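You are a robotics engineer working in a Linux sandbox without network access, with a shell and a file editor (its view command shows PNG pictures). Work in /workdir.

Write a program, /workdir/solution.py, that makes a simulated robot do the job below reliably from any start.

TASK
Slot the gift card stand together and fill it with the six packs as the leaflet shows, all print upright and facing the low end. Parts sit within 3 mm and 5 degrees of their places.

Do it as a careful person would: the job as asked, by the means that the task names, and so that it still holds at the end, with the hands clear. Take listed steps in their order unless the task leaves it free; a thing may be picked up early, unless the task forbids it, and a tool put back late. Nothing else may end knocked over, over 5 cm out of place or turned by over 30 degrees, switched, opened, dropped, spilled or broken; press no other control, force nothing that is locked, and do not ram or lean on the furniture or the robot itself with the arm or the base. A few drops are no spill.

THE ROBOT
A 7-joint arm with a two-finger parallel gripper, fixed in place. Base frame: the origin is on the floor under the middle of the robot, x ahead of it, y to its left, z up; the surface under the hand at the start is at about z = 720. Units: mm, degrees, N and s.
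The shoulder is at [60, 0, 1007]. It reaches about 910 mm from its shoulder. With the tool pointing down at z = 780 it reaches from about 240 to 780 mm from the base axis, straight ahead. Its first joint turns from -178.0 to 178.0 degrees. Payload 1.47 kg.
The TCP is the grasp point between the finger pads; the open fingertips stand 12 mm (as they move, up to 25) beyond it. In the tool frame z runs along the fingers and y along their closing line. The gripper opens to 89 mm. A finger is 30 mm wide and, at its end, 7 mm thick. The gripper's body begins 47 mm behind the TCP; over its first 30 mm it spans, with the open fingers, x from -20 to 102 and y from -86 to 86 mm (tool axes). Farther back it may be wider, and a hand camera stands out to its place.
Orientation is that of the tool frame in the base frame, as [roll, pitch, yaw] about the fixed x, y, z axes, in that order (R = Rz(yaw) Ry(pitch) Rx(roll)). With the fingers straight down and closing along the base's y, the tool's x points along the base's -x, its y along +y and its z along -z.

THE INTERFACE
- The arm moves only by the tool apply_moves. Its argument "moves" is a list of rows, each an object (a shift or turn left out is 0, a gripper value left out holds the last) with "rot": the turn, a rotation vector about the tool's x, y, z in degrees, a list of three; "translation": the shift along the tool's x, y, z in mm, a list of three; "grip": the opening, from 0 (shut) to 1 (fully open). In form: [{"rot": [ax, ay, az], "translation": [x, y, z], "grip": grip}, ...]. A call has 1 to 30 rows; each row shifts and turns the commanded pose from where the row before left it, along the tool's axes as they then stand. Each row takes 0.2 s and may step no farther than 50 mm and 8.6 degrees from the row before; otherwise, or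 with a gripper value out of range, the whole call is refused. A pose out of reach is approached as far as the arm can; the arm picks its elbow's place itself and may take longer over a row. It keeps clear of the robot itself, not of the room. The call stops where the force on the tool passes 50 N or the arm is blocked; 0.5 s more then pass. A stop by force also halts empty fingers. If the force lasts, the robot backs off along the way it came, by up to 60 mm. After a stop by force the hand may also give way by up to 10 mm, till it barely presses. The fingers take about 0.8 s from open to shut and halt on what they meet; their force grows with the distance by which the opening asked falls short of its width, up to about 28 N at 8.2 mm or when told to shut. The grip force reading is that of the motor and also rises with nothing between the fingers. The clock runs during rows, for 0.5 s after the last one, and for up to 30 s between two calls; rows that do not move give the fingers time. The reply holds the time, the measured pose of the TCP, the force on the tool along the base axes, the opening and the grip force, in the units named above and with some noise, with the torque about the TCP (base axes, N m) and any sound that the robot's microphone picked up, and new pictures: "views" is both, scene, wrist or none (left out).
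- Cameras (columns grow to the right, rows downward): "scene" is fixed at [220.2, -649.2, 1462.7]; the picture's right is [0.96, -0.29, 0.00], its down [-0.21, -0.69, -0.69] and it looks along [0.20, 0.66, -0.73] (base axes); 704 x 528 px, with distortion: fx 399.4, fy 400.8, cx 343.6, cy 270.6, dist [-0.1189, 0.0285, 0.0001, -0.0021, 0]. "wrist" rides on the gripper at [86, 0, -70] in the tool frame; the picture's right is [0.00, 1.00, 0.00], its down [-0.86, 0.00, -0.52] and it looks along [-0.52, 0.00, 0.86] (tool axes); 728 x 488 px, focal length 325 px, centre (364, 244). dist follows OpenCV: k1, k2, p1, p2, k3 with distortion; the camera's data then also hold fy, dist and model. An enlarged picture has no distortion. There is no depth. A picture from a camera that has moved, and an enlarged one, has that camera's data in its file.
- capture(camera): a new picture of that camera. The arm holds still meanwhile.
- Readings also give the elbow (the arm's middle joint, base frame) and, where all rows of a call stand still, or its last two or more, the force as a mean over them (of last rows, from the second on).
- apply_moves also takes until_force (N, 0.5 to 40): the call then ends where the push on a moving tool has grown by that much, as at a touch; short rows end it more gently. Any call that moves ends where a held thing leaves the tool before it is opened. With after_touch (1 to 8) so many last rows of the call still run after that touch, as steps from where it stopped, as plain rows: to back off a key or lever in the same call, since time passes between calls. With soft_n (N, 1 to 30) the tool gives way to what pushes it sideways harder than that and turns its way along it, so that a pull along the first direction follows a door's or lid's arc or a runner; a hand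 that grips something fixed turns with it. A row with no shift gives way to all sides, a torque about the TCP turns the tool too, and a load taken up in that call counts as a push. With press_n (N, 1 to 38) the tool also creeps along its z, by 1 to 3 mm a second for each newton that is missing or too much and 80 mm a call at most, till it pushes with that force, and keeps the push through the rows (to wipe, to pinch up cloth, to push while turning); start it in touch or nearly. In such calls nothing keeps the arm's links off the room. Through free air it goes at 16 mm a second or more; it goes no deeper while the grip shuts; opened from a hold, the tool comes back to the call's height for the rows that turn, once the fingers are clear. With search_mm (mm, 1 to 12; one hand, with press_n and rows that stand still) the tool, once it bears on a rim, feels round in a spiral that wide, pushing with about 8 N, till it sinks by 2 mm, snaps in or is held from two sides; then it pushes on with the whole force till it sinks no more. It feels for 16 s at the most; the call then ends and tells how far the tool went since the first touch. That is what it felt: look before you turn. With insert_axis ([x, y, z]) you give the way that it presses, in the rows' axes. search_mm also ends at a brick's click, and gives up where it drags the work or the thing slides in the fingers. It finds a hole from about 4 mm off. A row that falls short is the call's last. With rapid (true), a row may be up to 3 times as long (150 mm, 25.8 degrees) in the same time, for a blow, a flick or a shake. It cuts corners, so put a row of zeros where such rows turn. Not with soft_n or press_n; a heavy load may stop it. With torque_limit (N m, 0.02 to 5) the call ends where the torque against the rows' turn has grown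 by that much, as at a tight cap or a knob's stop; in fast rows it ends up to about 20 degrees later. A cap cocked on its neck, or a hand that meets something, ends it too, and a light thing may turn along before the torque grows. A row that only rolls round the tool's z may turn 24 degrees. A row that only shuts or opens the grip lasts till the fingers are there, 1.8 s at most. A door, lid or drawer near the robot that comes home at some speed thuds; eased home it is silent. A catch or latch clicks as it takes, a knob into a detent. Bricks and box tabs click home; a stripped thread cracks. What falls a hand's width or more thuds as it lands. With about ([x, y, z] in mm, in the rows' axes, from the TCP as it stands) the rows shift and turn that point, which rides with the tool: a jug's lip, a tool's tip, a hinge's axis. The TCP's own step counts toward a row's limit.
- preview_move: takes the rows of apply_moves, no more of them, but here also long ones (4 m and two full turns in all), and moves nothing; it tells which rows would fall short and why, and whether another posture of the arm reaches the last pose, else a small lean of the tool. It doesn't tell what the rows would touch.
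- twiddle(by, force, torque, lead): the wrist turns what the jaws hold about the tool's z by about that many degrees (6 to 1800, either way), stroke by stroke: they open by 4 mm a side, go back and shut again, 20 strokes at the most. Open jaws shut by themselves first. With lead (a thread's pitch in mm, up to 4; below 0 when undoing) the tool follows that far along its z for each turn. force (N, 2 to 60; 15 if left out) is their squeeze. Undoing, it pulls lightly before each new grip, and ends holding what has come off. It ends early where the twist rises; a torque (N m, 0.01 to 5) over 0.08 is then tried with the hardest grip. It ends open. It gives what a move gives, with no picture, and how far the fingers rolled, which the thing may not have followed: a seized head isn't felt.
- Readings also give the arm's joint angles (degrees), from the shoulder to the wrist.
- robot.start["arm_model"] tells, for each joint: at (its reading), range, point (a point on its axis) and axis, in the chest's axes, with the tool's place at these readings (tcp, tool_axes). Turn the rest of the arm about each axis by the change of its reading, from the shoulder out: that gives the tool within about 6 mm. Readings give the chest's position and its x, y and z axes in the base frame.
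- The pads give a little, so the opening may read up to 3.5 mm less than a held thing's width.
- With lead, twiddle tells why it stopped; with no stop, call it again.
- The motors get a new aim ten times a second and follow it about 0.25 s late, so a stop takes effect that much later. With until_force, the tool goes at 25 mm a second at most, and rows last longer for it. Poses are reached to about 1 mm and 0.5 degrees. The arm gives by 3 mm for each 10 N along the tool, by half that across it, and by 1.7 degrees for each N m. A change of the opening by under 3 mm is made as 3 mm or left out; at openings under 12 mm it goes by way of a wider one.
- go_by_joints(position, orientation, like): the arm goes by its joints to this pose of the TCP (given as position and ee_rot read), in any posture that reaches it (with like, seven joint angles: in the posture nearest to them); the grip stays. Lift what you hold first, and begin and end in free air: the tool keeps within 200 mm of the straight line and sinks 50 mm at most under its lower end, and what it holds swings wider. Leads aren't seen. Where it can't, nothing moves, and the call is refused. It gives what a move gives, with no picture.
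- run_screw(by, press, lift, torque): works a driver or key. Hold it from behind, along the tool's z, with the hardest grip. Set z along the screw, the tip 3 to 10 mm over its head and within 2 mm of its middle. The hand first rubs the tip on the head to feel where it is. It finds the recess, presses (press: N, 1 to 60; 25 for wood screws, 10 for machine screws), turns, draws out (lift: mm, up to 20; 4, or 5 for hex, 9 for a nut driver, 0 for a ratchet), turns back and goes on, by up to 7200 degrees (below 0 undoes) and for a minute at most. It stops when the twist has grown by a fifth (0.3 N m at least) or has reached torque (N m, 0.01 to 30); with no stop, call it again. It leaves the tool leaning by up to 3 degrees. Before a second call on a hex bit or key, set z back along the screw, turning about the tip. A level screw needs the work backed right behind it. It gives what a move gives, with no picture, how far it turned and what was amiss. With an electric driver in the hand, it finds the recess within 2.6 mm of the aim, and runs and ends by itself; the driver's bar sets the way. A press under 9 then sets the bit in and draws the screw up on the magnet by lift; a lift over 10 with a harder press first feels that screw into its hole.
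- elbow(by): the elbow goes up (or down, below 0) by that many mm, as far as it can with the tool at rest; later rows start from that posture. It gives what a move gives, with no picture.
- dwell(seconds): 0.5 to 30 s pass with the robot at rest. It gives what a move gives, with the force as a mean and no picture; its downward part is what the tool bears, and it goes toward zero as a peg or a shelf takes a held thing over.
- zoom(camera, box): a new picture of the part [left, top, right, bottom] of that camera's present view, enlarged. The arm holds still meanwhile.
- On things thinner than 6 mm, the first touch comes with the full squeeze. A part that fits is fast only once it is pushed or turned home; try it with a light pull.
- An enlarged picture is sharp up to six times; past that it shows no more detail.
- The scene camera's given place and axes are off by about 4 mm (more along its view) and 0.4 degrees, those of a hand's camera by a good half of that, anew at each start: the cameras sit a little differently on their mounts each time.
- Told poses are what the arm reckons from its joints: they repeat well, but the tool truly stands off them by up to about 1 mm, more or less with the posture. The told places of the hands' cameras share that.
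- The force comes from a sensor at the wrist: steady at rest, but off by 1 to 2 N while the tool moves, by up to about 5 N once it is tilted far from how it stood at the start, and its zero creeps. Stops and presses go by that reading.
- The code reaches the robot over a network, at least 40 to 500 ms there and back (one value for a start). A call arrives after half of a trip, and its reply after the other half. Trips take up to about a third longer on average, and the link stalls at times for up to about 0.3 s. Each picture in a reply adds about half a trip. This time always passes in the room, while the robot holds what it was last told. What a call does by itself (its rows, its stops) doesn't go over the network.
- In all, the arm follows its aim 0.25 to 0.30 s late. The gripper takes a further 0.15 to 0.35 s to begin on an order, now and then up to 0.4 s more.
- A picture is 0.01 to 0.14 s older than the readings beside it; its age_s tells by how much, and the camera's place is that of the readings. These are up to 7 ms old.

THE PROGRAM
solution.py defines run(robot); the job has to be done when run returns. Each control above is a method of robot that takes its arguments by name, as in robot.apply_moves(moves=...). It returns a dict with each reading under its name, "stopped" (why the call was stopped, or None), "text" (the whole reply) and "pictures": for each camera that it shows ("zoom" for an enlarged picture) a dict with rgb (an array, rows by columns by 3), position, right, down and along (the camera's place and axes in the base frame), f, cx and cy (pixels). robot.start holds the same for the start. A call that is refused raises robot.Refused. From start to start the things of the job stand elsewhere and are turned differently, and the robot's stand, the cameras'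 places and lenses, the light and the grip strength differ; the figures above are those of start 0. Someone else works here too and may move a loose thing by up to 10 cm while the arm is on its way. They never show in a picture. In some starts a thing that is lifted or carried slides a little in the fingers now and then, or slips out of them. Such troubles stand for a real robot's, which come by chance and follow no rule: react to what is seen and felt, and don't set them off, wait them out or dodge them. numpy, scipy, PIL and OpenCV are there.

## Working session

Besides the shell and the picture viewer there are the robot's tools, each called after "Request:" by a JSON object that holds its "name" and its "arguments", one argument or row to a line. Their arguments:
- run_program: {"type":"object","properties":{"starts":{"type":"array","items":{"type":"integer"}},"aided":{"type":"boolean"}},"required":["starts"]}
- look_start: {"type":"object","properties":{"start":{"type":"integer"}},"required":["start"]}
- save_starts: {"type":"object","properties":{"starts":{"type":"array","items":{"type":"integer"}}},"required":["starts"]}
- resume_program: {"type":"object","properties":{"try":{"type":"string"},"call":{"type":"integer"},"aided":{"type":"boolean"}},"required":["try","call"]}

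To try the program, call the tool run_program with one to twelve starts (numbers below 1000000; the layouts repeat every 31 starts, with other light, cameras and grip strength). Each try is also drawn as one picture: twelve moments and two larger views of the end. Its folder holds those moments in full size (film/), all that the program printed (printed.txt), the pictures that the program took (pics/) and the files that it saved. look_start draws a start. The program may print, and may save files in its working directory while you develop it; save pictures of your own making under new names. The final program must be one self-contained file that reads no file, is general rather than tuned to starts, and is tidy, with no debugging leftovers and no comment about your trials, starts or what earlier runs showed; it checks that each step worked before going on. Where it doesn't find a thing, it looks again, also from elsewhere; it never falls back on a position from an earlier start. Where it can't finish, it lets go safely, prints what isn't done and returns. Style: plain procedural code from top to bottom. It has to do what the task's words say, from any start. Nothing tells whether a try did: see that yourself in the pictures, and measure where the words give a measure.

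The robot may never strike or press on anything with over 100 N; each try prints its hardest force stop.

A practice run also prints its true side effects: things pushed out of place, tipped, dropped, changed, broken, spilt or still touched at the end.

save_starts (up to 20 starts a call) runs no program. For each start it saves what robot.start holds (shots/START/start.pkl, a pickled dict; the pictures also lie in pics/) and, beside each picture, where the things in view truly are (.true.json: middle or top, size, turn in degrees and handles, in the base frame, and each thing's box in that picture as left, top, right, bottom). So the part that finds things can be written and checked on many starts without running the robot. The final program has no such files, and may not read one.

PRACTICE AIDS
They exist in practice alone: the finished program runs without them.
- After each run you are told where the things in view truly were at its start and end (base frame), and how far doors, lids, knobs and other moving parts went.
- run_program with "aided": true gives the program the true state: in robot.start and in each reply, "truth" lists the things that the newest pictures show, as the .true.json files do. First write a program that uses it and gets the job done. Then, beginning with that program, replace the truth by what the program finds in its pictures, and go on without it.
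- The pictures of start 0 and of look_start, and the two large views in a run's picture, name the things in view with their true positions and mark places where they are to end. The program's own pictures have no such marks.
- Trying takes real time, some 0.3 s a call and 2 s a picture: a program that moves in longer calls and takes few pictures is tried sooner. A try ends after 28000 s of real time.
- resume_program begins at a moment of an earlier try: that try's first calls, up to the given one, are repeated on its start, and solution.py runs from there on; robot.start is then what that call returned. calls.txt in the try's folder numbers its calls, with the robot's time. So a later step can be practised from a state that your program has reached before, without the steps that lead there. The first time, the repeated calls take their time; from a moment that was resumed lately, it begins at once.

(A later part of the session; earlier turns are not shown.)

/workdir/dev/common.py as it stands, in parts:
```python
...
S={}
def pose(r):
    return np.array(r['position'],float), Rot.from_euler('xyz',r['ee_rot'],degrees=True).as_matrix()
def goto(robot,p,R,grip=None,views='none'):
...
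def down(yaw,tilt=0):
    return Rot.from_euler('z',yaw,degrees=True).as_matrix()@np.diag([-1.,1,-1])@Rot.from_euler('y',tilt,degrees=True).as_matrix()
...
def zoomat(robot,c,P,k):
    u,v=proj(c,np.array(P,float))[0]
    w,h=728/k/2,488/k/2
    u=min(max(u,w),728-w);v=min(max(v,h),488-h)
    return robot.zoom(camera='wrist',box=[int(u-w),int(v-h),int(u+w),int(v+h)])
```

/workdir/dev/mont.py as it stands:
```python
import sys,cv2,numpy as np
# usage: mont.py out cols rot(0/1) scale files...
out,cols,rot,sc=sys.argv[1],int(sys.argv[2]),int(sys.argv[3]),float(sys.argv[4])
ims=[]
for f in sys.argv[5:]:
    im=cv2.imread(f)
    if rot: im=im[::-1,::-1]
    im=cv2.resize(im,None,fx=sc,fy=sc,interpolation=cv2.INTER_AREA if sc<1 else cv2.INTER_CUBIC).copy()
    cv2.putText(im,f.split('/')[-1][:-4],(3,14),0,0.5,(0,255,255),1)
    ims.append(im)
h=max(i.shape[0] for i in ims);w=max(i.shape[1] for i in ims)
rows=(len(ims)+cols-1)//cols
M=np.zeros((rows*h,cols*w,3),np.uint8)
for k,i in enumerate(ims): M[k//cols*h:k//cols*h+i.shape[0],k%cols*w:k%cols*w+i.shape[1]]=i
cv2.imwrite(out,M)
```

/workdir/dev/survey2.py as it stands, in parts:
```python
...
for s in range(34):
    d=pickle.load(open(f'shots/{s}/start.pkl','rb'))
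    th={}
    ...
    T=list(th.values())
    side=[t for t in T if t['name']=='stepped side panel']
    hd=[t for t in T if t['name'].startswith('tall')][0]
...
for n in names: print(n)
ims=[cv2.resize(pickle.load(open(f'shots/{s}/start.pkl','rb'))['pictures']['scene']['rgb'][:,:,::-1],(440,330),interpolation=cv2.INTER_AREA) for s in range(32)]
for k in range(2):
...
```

View /workdir/dev/a.png

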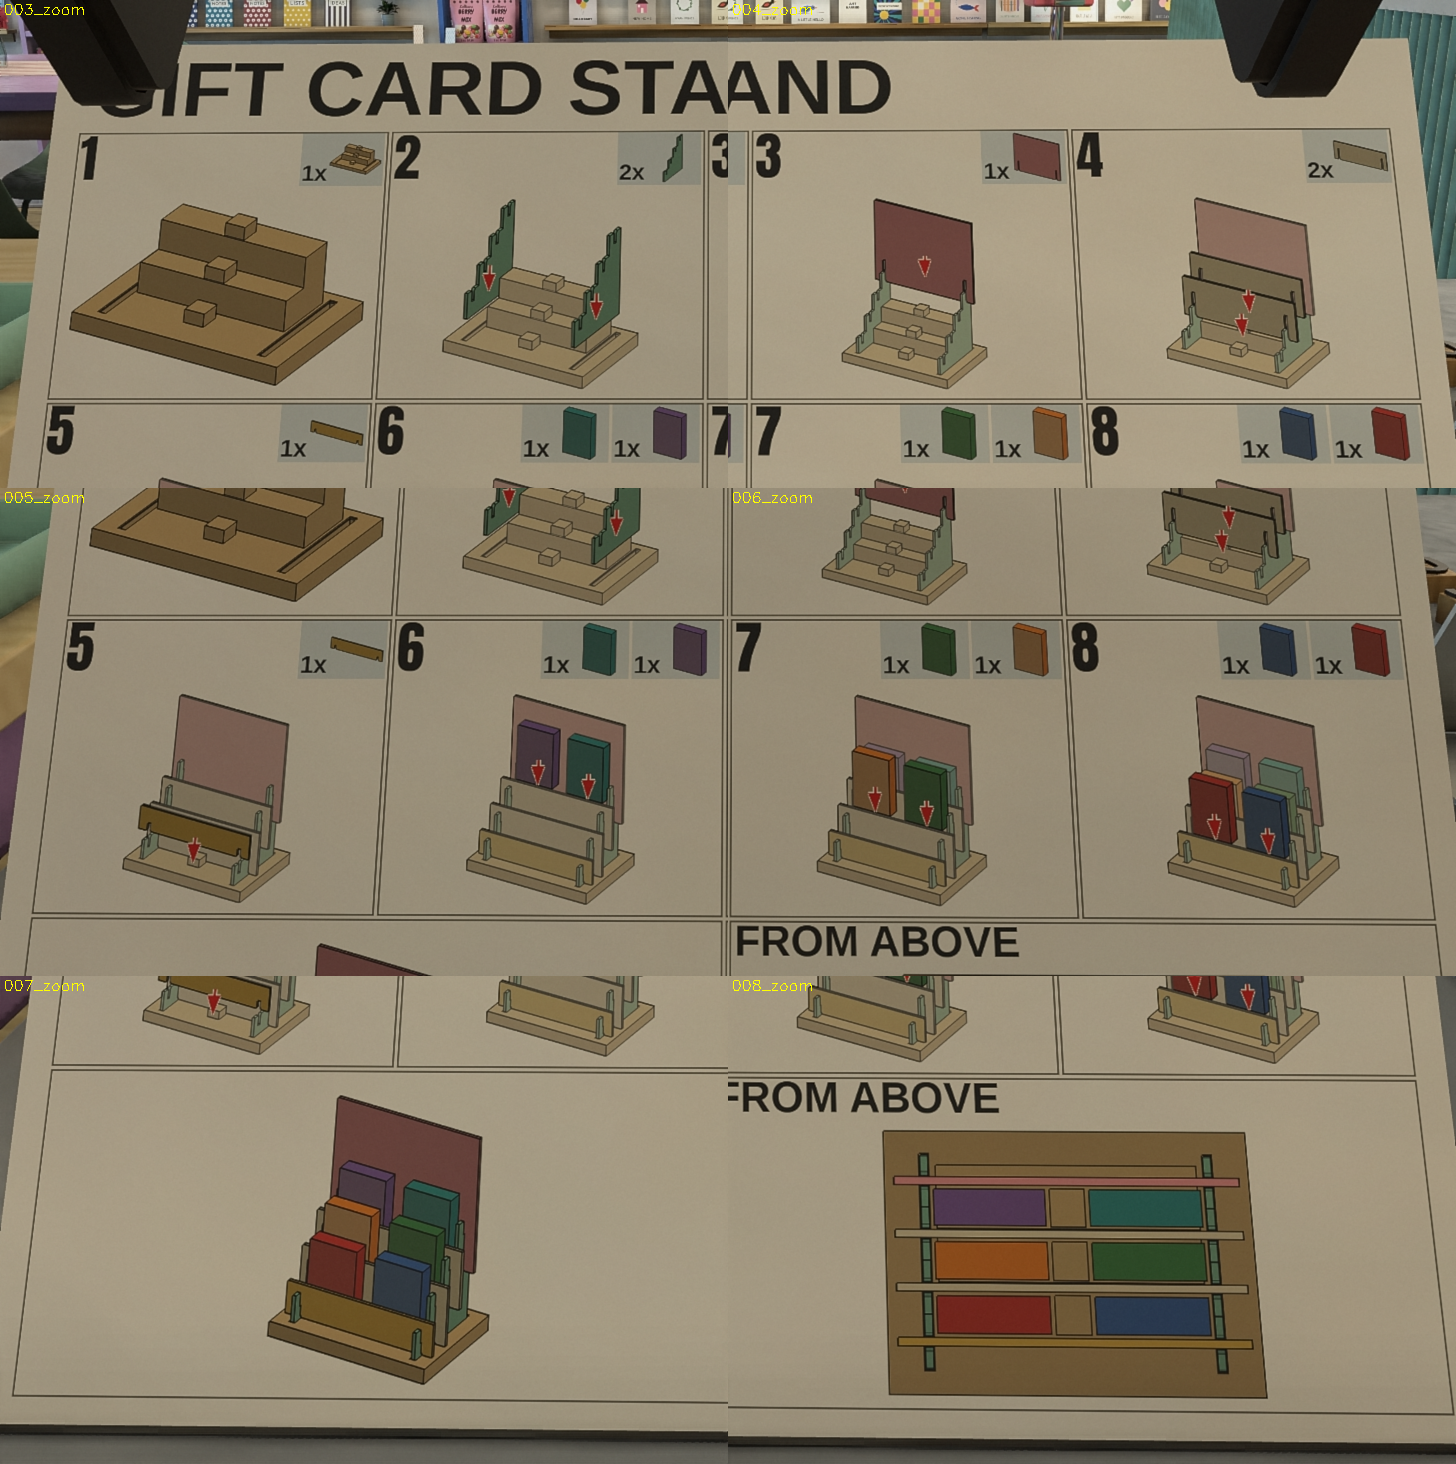

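```bash
cd /workdir; cat > dev/leaf.py <<'E'
import pickle,json,numpy as np,cv2
def proj(c,P):
    d=np.atleast_2d(P)-c['position']
    z=d@c['along']; x=(d@c['right'])/z; y=(d@c['down'])/z
    if 'dist' in c:
        k1,k2,p1,p2,k3=c['dist']; r=x*x+y*y; g=1+k1*r+k2*r*r+k3*r**3
        x,y=x*g+2*p1*x*y+p2*(r+2*x*x),y*g+p1*(r+2*y*y)+2*p2*x*y
    return np.c_[c['cx']+c['f']*x,c['cy']+c.get('fy',c['f'])*y]
out=[]
for s in range(32):
    d=pickle.load(open(f'shots/{s}/start.pkl','rb'))
    T=json.load(open(f'shots/{s}/pics/000_scene.true.json'))['things']
    side=[t for t in T if t['name']=='stepped side panel']
    yaw=side[0]['yaw']; a=np.radians(yaw)
    u=np.array([np.cos(a),np.sin(a),0]); v=np.array([-u[1],u[0],0])
    o=np.array(side[0]['centre'])-130*u+40*v; o[2]=720
    U,H=np.meshgrid(np.linspace(-560,40,420),np.linspace(290,-30,260))
    P=o+U.reshape(-1,1)*u+(250+H.reshape(-1,1)*0.70)*v+H.reshape(-1,1)*[0,0,1]
    c=d['pictures']['scene']
    m=proj(c,P).reshape(*U.shape,2).astype(np.float32)
    im=cv2.remap(c['rgb'][:,:,::-1],m[...,0],m[...,1],cv2.INTER_CUBIC)
    cv2.putText(im,str(s),(3,14),0,0.5,(0,255,255),1)
    out.append(im)
cv2.imwrite('dev/a.png',np.vstack([np.hstack(out[4*i:4*i+4]) for i in range(8)]))
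E
python3 dev/leaf.py
```

```text
(no output)
```

View /workdir/dev/a.png

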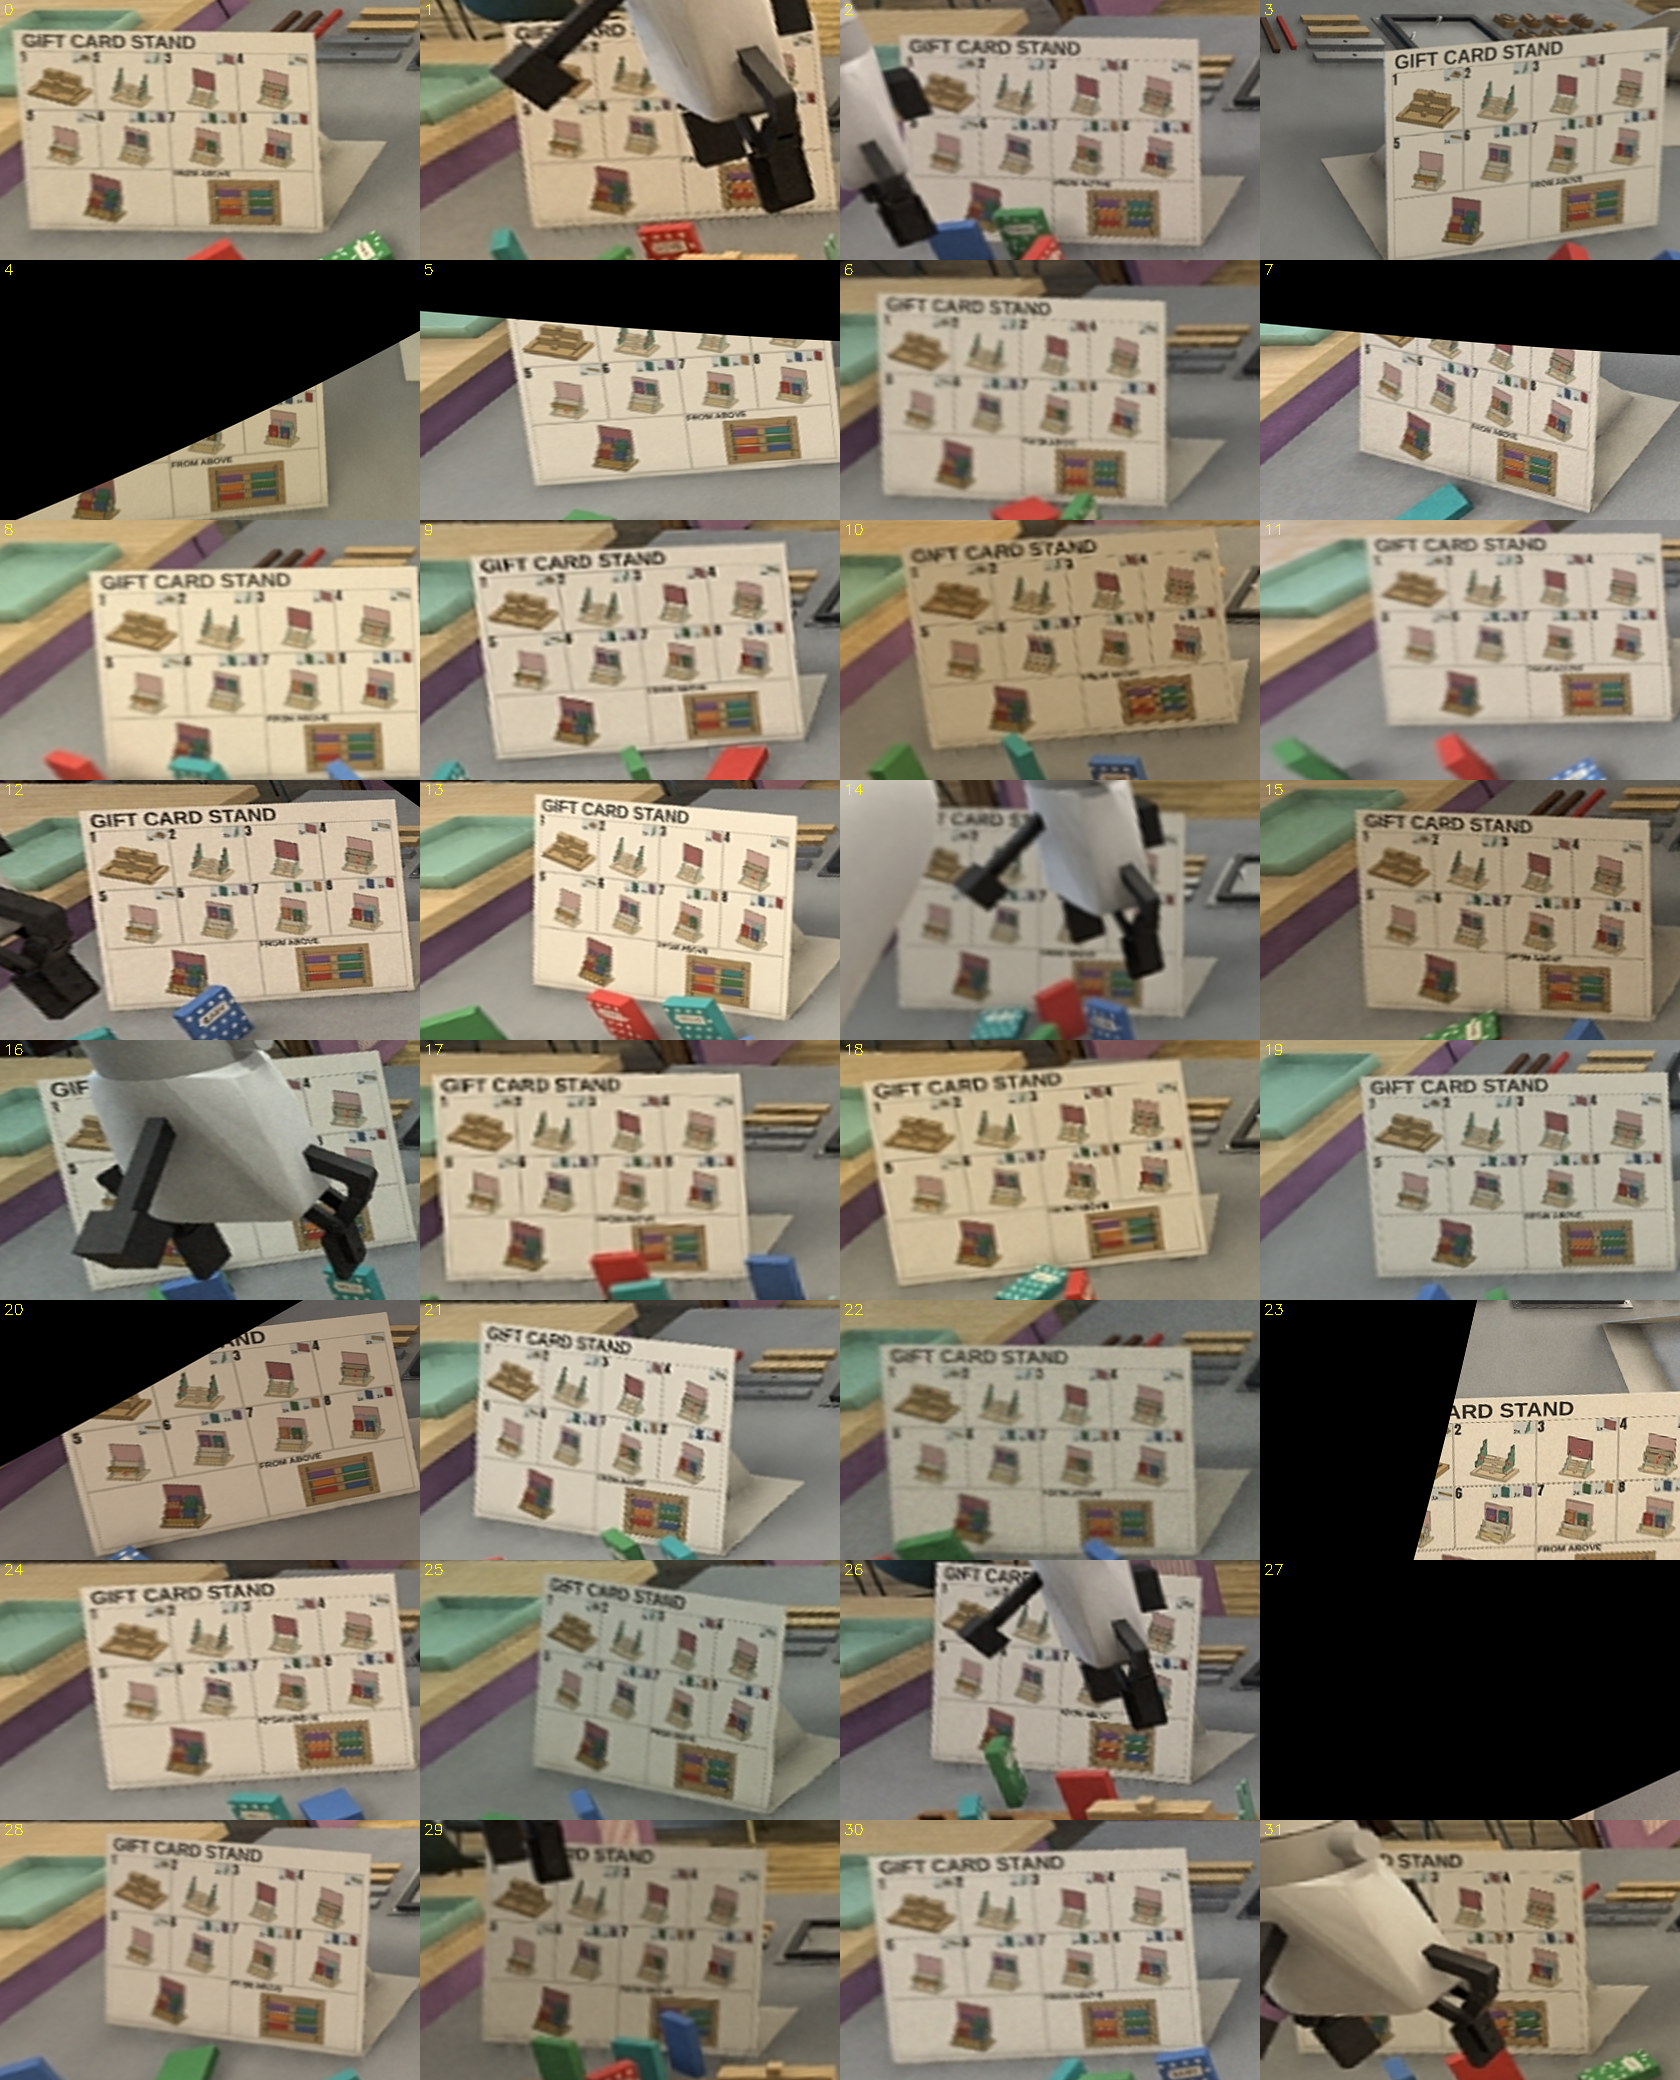

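```bash
cd /workdir; cat >> dev/common.py <<'E'
def fk(q):
    m=S['arm']; R=np.eye(3); t=np.array([0,0,1007.]); pts=[];ax=[]
    for i in range(7):
        a=np.array(m['axis'][i]);a=a/np.linalg.norm(a);p=np.array(m['point'][i])
        pts.append(R@p+t);ax.append(R@a)
        Q=Rot.from_rotvec(a*np.radians(q[i]-m['at'][i])).as_matrix()
        t=t+R@(p-Q@p);R=R@Q
    return R@np.array(m['tcp'])+t,R@np.array(m['tool_axes']).T,np.array(pts),np.array(ax)
def ik(p,R):
    p=np.array(p,float)
    az=np.degrees(np.arctan2(p[1],p[0]-60))
    yaw=np.degrees(np.arctan2(-R[1,1]*0-R[0,1],R[1,1]))
    q=np.array([az,0,0,90,0,90,(az-yaw+180+180)%360-180.])
    for it in range(100):
        P,Q,pts,ax=fk(q)
        e=np.r_[p-P,300*Rot.from_matrix(R@Q.T).as_rotvec()]
        J=np.vstack([np.cross(ax,P-pts).T,300*ax.T]); J[:,2]=0
        dq=J.T@np.linalg.solve(J@J.T+100*np.eye(6),e)
        q+=np.degrees(dq)*min(1,0.3/max(1e-9,abs(dq).max()))
        if np.linalg.norm(e)<0.01:break
    q[6]=(q[6]+180)%360-180
    return q,np.linalg.norm(e)
def gj(robot,p,R):
    q,e=ik(p,R); print('ik',q.round(1),e)
    S['r']=robot.go_by_joints(position=list(map(float,p)),orientation=list(Rot.from_matrix(R).as_euler('xyz',degrees=True)),like=list(np.clip(q,-174,174)))
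    print(S['r']['text'])
def camview(target,yaw,tilt,dist,up=8):
    R=down(yaw,tilt)
    a=np.radians(31.2-up); d=R@np.array([-np.sin(a),0,np.cos(a)])
    return np.array(target)-dist*d-R@np.array([86,0,-70.]),R
E
cp dev/common.py solution.py; cat >> solution.py <<'E'
def run(robot):
    S['r']=robot.start; S['arm']=robot.start['arm_model']
    print(fk(robot.start['joint angles'])[:2])
    B=[510,-175,765]
    def shot(T,k):
        r=robot.capture(camera='wrist'); zoomat(robot,r['pictures']['wrist'],T,k)
    gj(robot,[480,-100,1050],down(-90))
    for yaw,tilt in ((-60,-15),(-90,-20),(-90,15),(-135,-10),(180,0),(135,-10),(90,-20),(90,15),(45,-15)):
        p,R=camview(B,yaw,tilt,290)
        goto(robot,p,R); shot(B,2.6)
        print('fk',fk(S['r']['joint angles'])[0])
    goto(robot,[480,-200,1050],down(90))
    goto(robot,[480,-200,1050],down(180))
    goto(robot,[480,-200,1050],down(-90))
    for T,yaw,tilt,d,k in (([470,-305,789],-90,-35,260,3),([470,-305,789],-70,-20,260,3),([470,-351,789],-110,-10,260,3),([470,-397,747],-90,15,290,2.7),([470,-443,761],-90,5,290,2.7),([470,-535,805],-90,-20,330,2.5)):
        p,R=camview(T,yaw,tilt,d)
        goto(robot,p,R); shot(T,k)
E
```

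```text
(no output)
```

Request:
{"name": "run_program", "arguments": {
  "starts": [0],
  "aided": true
}}

```text
start 0: the program ran to its end; ended at 56 s after 49 calls; force stops 0; side effects: none; picture: runs/006_start0/film.png
truly, at the start (base frame, mm): stepped side panel middle [470.0, -305.0, 789.0], turned -90.0 degrees; stepped side panel middle [470.0, -351.0, 789.0], turned -90.0 degrees; low front panel middle [470.0, -397.0, 747.0], turned 180.0 degrees; divider panel middle [470.0, -443.0, 761.0], turned 180.0 degrees; divider panel middle [470.0, -489.0, 761.0], turned 180.0 degrees; tall header panel middle [470.0, -535.0, 805.0], turned 180.0 degrees; gift card pack middle [659.0, -30.0, 771.0], turned 141.0 degrees; gift card pack middle [624.0, 38.0, 771.0], turned -131.0 degrees; gift card pack middle [410.0, 159.0, 771.0], turned -117.0 degrees; gift card pack middle [703.0, -162.0, 734.0], turned -134.0 degrees; gift card pack middle [390.0, 17.0, 771.0], turned 81.0 degrees; gift card pack middle [545.0, -1.0, 771.0], turned 82.0 degrees
truly, at the end (base frame, mm): stepped side panel middle [470.0, -305.0, 789.0], turned -90.0 degrees; stepped side panel middle [470.0, -351.0, 789.0], turned -90.0 degrees; low front panel middle [470.0, -397.0, 747.0], turned 180.0 degrees; divider panel middle [470.0, -443.0, 761.0], turned 180.0 degrees; divider panel middle [470.0, -489.0, 761.0], turned 180.0 degrees; tall header panel middle [470.0, -535.0, 805.0], turned 180.0 degrees; gift card pack middle [659.0, -30.0, 771.0], turned 141.0 degrees; gift card pack middle [624.0, 38.0, 771.0], turned -131.0 degrees; gift card pack middle [410.0, 159.0, 771.0], turned -117.0 degrees; gift card pack middle [390.0, 17.0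, 771.0], turned 81.0 degrees; gift card pack middle [545.0, -1.0, 771.0], turned 82.0 degrees; stepped stand base middle [510.0, -175.0, 771.0], turned -90.0 degrees; card stand kit board middle [510.0, -175.0, 732.0], turned -90.0 degrees
ngles: [1.1, -3.0, -13.2, 134.1, -46.5, 51.3, -71.2]
elbow: [95.8, -10.9, 1302.1]
joints allow a turn about the tool's z of: [240.0, -100.0]
chest position: [-0.0, -0.0, 1007.2]
chest axes: [[1.0, 0.0, 0.0], [0.0, 1.0, 0.0], [0.0, 0.0, 1.0]]
t: 44.1
position: [444.8, -236.7, 942.2]
ee_rot: [179.9, 20.0, 110.1]
contact_force: [0.4, -0.1, 0.6]
mean force: [0.37, -0.08, 0.8]
ft_torque: [0.05, 0.08, -0.02]
grip_width: 88.8
gripper_force: 0.1
joint angles: [-1.1, -11.9, -25.1, 137.4, -28.5, 42.0, -117.0]
elbow: [46.0, -22.0, 1304.1]
joints allow a turn about the tool's z of: [300.0, -60.0]
chest position: [-0.0, -0.0, 1007.2]
chest axes: [[1.0, 0.0, 0.0], [0.0, 1.0, 0.0], [0.0, 0.0, 1.0]]
t: 47.1
position: [486.1, -307.9, 953.5]
ee_rot: [-180.0, 10.4, 70.1]
contact_force: [-0.1, 0.0, 0.2]
mean force: [-0.23, -0.04, -0.01]
ft_torque: [0.01, -0.01, 0.0]
grip_width: 88.8
gripper_force: 0.1
joint angles: [-5.3, 10.9, -28.6, 108.5, -5.7, 59.7, -100.6]
elbow: [158.0, -34.1, 1286.1]
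joints allow a turn about the tool's z of: [320.0, -70.0]
chest position: [-0.0, -0.0, 1007.2]
chest axes: [[1.0, 0.0, 0.0], [0.0, 1.0, 0.0], [0.0, 0.0, 1.0]]
t: 50.1
position: [468.5, -421.1, 943.4]
ee_rot: [179.7, -15.3, 89.8]
contact_force: [0.1, -0.2, -0.4]
mean force: [0.18, -0.47, -0.12]
ft_torque: [0.03, 0.02, 0.01]
grip_width: 88.8
gripper_force: 0.0
joint angles: [-35.1, 36.4, -22.7, 71.1, 22.2, 87.8, -148.3]
elbow: [223.0, -138.9, 1214.0]
joints allow a turn about the tool's z of: [340.0, -30.0]
chest position: [-0.0, -0.0, 1007.2]
chest axes: [[1.0, 0.0, 0.0], [0.0, 1.0, 0.0], [0.0, 0.0, 1.0]]
t: 52.4
position: [471.4, -431.3, 959.4]
ee_rot: [-179.8, -4.8, 90.0]
contact_force: [0.0, -0.3, 0.0]
mean force: [-0.06, -0.36, -0.02]
ft_torque: [0.04, 0.0, 0.0]
grip_width: 88.8
gripper_force: 0.1
joint angles: [-29.3, 30.6, -25.2, 78.6, 15.7, 77.7, -145.8]
elbow: [215.1, -112.1, 1234.9]
joints allow a turn about the tool's z of: [340.0, -30.0]
chest position: [-0.0, -0.0, 1007.2]
chest axes: [[1.0, 0.0, 0.0], [0.0, 1.0, 0.0], [0.0, 0.0, 1.0]]
t: 55.0
position: [469.3, -414.0, 1009.0]
ee_rot: [179.9, 19.8, 90.0]
contact_force: [0.1, 0.2, 0.7]
mean force: [0.09, -0.13, 0.69]
ft_torque: [0.0, 0.03, -0.02]
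grip_width: 88.8
gripper_force: 0.1
joint angles: [-12.1, 12.1, -31.0, 101.9, -10.2, 54.7, -126.9]
elbow: [157.1, -49.0, 1283.9]
joints allow a turn about the tool's z of: [340.0, -50.0]
chest position: [-0.0, -0.0, 1007.2]
chest axes: [[1.0, 0.0, 0.0], [0.0, 1.0, 0.0], [0.0, 0.0, 1.0]]
```

```bash
cd /workdir; grep -E "^(t:|pos|joint an|ik|fk|out|ee_rot|\(arr)" runs/006_start0/printed.txt; P=runs/006_start0/pics; python3 dev/mont.py dev/a.png 3 0 0.9 $(ls $P/*zoom.png | head -9);  python3 dev/mont.py dev/b.png 2 1 1 $(ls $P/*zoom.png | tail -6)
```

```text
(array([ 348.90181161,  139.65079419, 1072.99316355]), array([[-9.99998996e-01,  1.16610335e-03,  8.59268808e-04],
ik [ -13.4   -9.3    0.   113.3   -0.    76.  -103.4] 0.0036914253697415537
t: 2.3
position: [480.0, -100.5, 1050.2]
ee_rot: [-179.8, -0.1, 90.0]
joint angles: [-12.1, -9.1, -1.3, 113.0, -0.1, 76.3, -103.3]
t: 4.5
position: [470.9, -106.3, 947.6]
ee_rot: [-180.0, 15.0, 119.8]
joint angles: [-9.8, -13.7, 0.0, 137.8, -15.8, 47.3, -119.7]
fk [ 471.35175794 -106.86709902  947.74633191]
t: 7.2
position: [510.6, -81.9, 939.6]
ee_rot: [179.8, 20.1, 90.1]
joint angles: [-9.7, -1.1, 8.0, 124.6, -23.7, 57.9, -78.9]
fk [510.87856249 -81.32613499 939.97077925]
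t: 10.2
position: [509.9, -198.7, 962.2]
ee_rot: [180.0, -14.8, 90.1]
joint angles: [-24.5, 10.0, -5.5, 105.0, 14.3, 73.1, -125.2]
fk [ 509.95581368 -198.7284162   962.45641784]
t: 13.5
position: [553.9, -131.0, 953.9]
ee_rot: [-179.9, 9.9, 45.0]
joint angles: [-8.5, 12.7, -3.2, 102.6, -7.9, 70.5, -53.6]
fk [ 553.68035082 -131.20466811  954.11369903]
t: 16.6
position: [538.2, -174.8, 961.6]
ee_rot: [180.0, -0.1, -0.2]
joint angles: [-11.6, 7.8, -8.9, 108.5, 1.4, 63.7, -20.8]
fk [ 538.63230647 -174.21309448  961.94409536]
t: 19.7
position: [553.7, -218.3, 953.7]
ee_rot: [179.9, 10.2, -44.7]
joint angles: [-13.7, 22.6, -14.2, 88.8, 8.5, 79.2, 15.1]
fk [ 554.04138072 -217.73418851  953.22591048]
t: 22.7
position: [509.5, -269.0, 939.7]
ee_rot: [-180.0, 19.8, -90.1]
joint angles: [-20.4, 22.2, -21.0, 93.3, 23.1, 80.3, 42.5]
fk [ 509.19667298 -269.27859581  939.87545289]
t: 25.6
position: [510.5, -151.7, 962.5]
ee_rot: [-179.8, -14.6, -89.9]
joint angles: [2.1, -1.1, -14.7, 120.6, -17.1, 58.2, 86.1]
fk [ 510.5458814  -151.50687291  962.25726642]
t: 28.9
position: [454.1, -229.7, 948.6]
ee_rot: [-179.9, 14.7, -135.3]
joint angles: [-9.1, -3.5, -26.9, 125.1, 15.6, 56.5, 90.9]
fk [ 454.24678423 -229.48532484  948.53948308]
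t: 32.1
position: [480.3, -200.2, 1049.6]
ee_rot: [-179.8, 0.2, -90.2]
joint angles: [-3.8, -3.1, -21.2, 106.6, -0.9, 76.1, 65.4]
t: 35.7
position: [480.3, -199.7, 1049.3]
ee_rot: [-180.0, -0.1, 0.1]
joint angles: [-2.3, -3.1, -22.5, 106.6, -1.2, 76.1, -24.6]
t: 39.2
position: [480.0, -200.3, 1050.7]
ee_rot: [-179.7, 0.4, 90.1]
joint angles: [-0.8, -3.0, -23.8, 106.2, -1.7, 76.6, -114.3]
t: 41.4
position: [470.0, -193.6, 918.0]
ee_rot: [-179.9, 34.6, 90.0]
joint angles: [1.1, -3.0, -13.2, 134.1, -46.5, 51.3, -71.2]
t: 44.1
position: [444.8, -236.7, 942.2]
ee_rot: [179.9, 20.0, 110.1]
joint angles: [-1.1, -11.9, -25.1, 137.4, -28.5, 42.0, -117.0]
t: 47.1
position: [486.1, -307.9, 953.5]
ee_rot: [-180.0, 10.4, 70.1]
joint angles: [-5.3, 10.9, -28.6, 108.5, -5.7, 59.7, -100.6]
t: 50.1
position: [468.5, -421.1, 943.4]
ee_rot: [179.7, -15.3, 89.8]
joint angles: [-35.1, 36.4, -22.7, 71.1, 22.2, 87.8, -148.3]
t: 52.4
position: [471.4, -431.3, 959.4]
ee_rot: [-179.8, -4.8, 90.0]
joint angles: [-29.3, 30.6, -25.2, 78.6, 15.7, 77.7, -145.8]
t: 55.0
position: [469.3, -414.0, 1009.0]
ee_rot: [179.9, 19.8, 90.0]
joint angles: [-12.1, 12.1, -31.0, 101.9, -10.2, 54.7, -126.9]
```

View /workdir/dev/a.png

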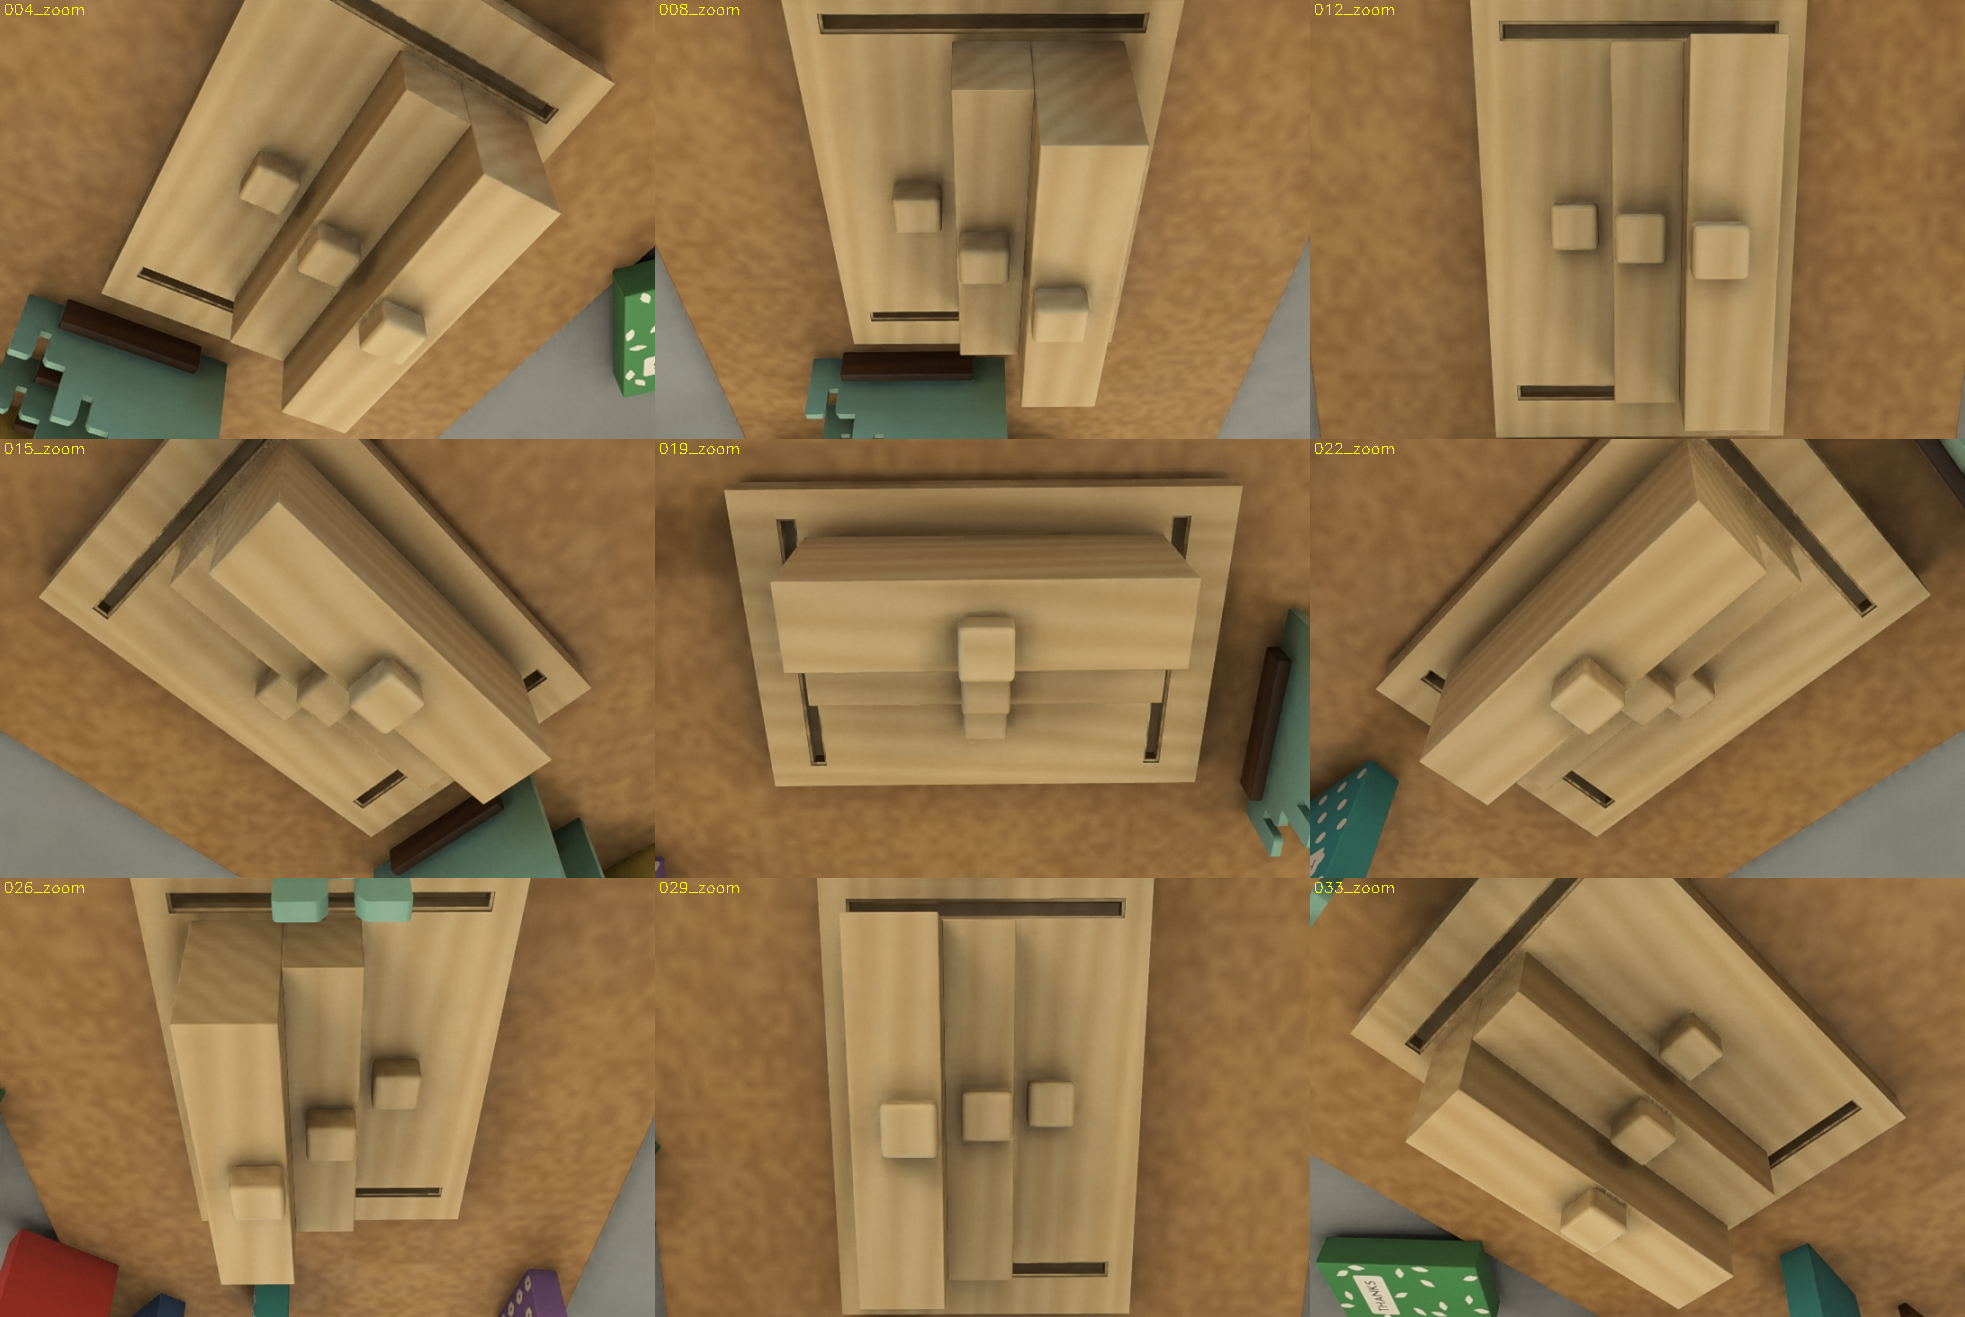

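View /workdir/dev/b.png

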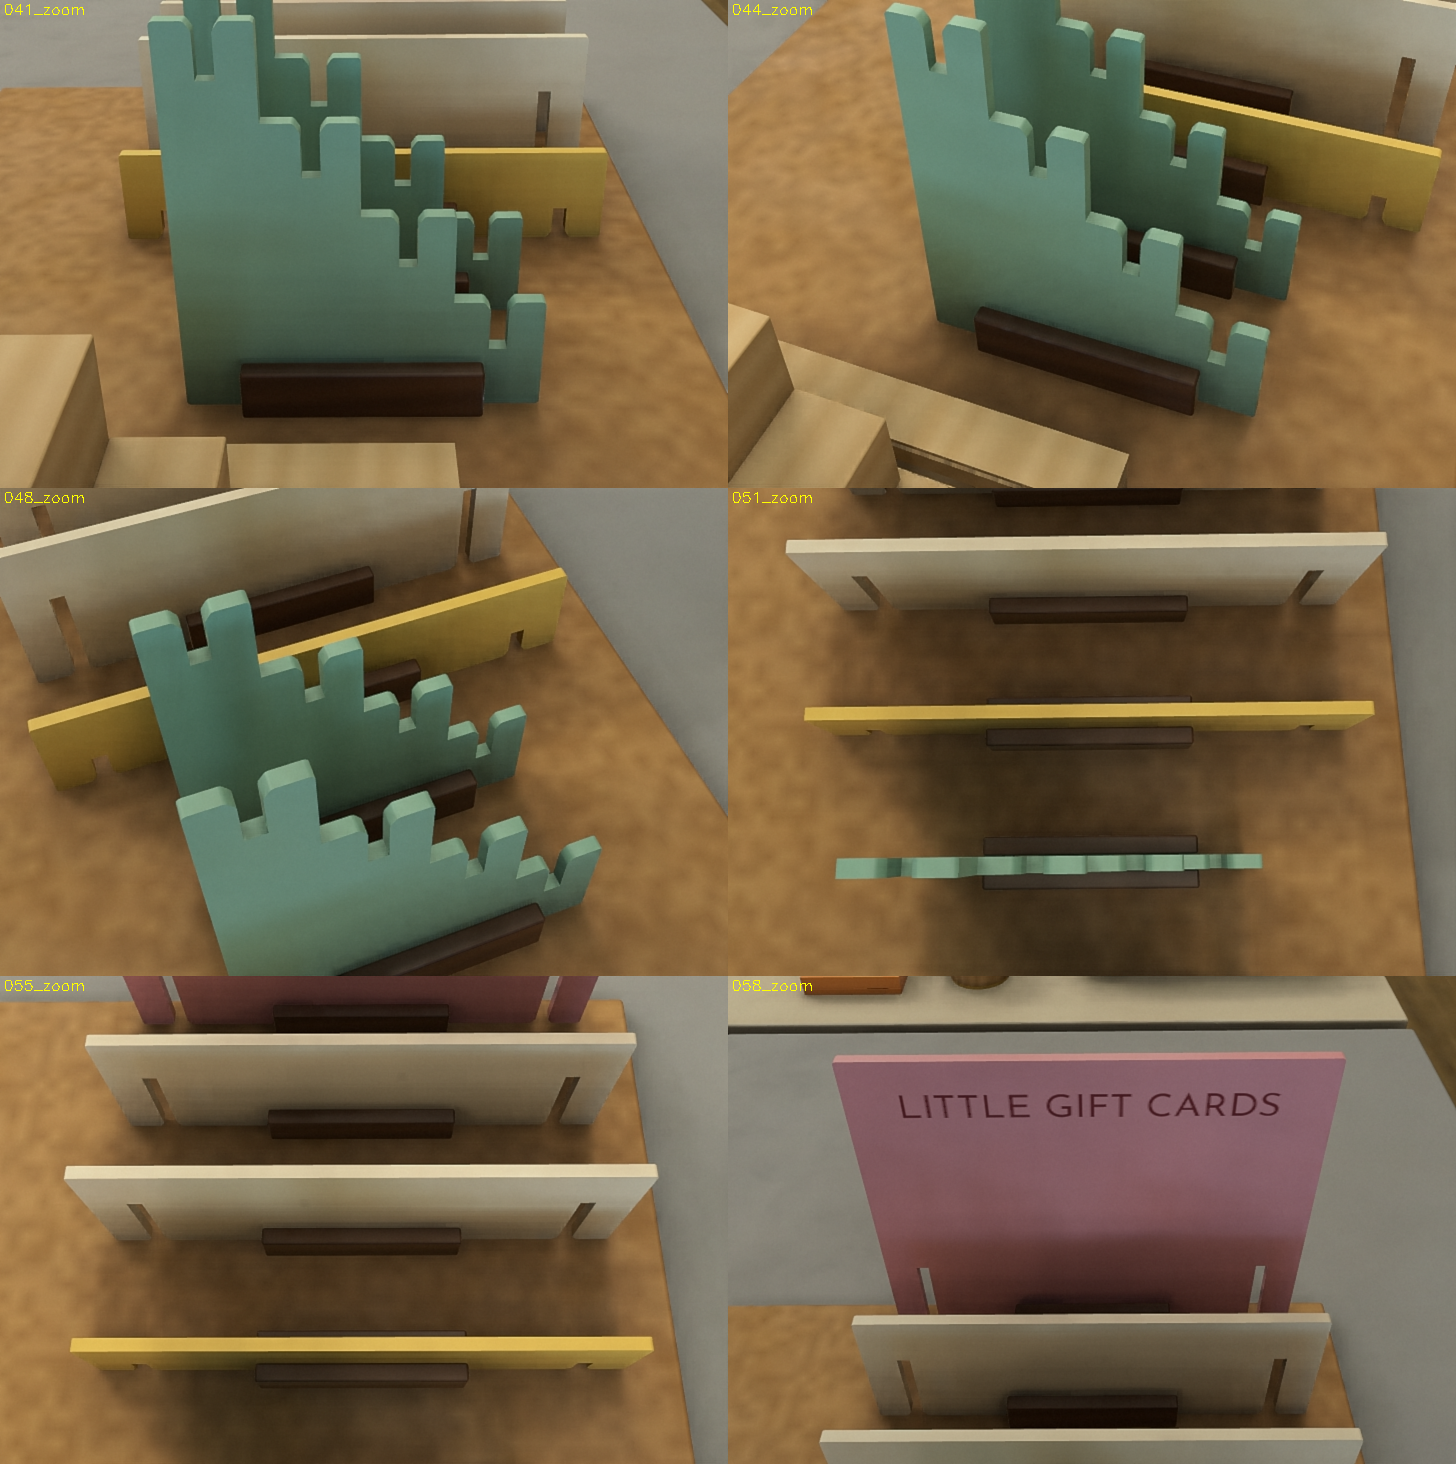

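```bash
cd /workdir; cat runs/006_start0/pics/004_zoom.json; echo; cat > dev/util.py <<'E'
import json,cv2,numpy as np,glob,re
from scipy.spatial.transform import Rotation as Rot
def load(f):
    c={k:(np.array(v,float) if isinstance(v,list) else v) for k,v in json.load(open(f[:-4]+'.json')).items()}
    c['rgb']=cv2.imread(f)[:,:,::-1].copy(); return c
def proj(c,P):
    d=np.atleast_2d(P)-c['position']
    z=d@c['along']; x=(d@c['right'])/z; y=(d@c['down'])/z
    if 'dist' in c:
        k1,k2,p1,p2,k3=c['dist']; r=x*x+y*y; g=1+k1*r+k2*r*r+k3*r**3
        x,y=x*g+2*p1*x*y+p2*(r+2*x*x),y*g+p1*(r+2*y*y)+2*p2*x*y
    return np.c_[c['cx']+c['f']*x,c['cy']+c.get('fy',c['f'])*y]
def ortho(c,o,ex,ey,xr,yr,s,grid=10):
    X,Y=np.meshgrid(np.arange(xr[0],xr[1],1/s),np.arange(yr[1],yr[0],-1/s))
    P=np.array(o)+X.reshape(-1,1)*np.array(ex)+Y.reshape(-1,1)*np.array(ey)
    m=(proj(c,P)-0.5).reshape(*X.shape,2).astype(np.float32)
    im=cv2.remap(np.ascontiguousarray(c['rgb'][:,:,::-1]),m[...,0],m[...,1],cv2.INTER_CUBIC)
    if grid:
        for x in range(int(np.ceil(xr[0]/grid))*grid,int(xr[1]),grid):
            px=int(round((x-xr[0])*s)); im[::4,px]=(0,0,255); cv2.putText(im,str(x),(px+1,10),0,0.35,(255,255,255),1)
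        for y in range(int(np.ceil(yr[0]/grid+1e-6))*grid,int(yr[1]),grid):
            py=int(round((yr[1]-y)*s)); im[py,::4]=(0,0,255); cv2.putText(im,str(y),(0,py-2),0,0.35,(255,255,255),1)
    return im
E
cat > dev/o1.py <<'E'
from util import *
P='../runs/006_start0/pics/'
a=ortho(load(P+'041_zoom.png'),[470,-303,729],[1,0,0],[0,0,1],(-60,60),(-5,130),7)
b=ortho(load(P+'019_zoom.png'),[510,-175,745],[0,-1,0],[1,0,0],(-100,100),(-70,65),7)
cv2.imwrite('a.png',np.hstack([a,b]))
E
cd dev; python3 o1.py
```

```text
{"position": [420.5, -18.8, 994.1], "right": [0.8684, 0.4958, 0.0007], "down": [0.3423, -0.6005, 0.7227], "along": [0.3587, -0.6274, -0.6912], "f": 843.3, "cx": 364.0, "cy": 366.0, "age_s": 0.027}
```

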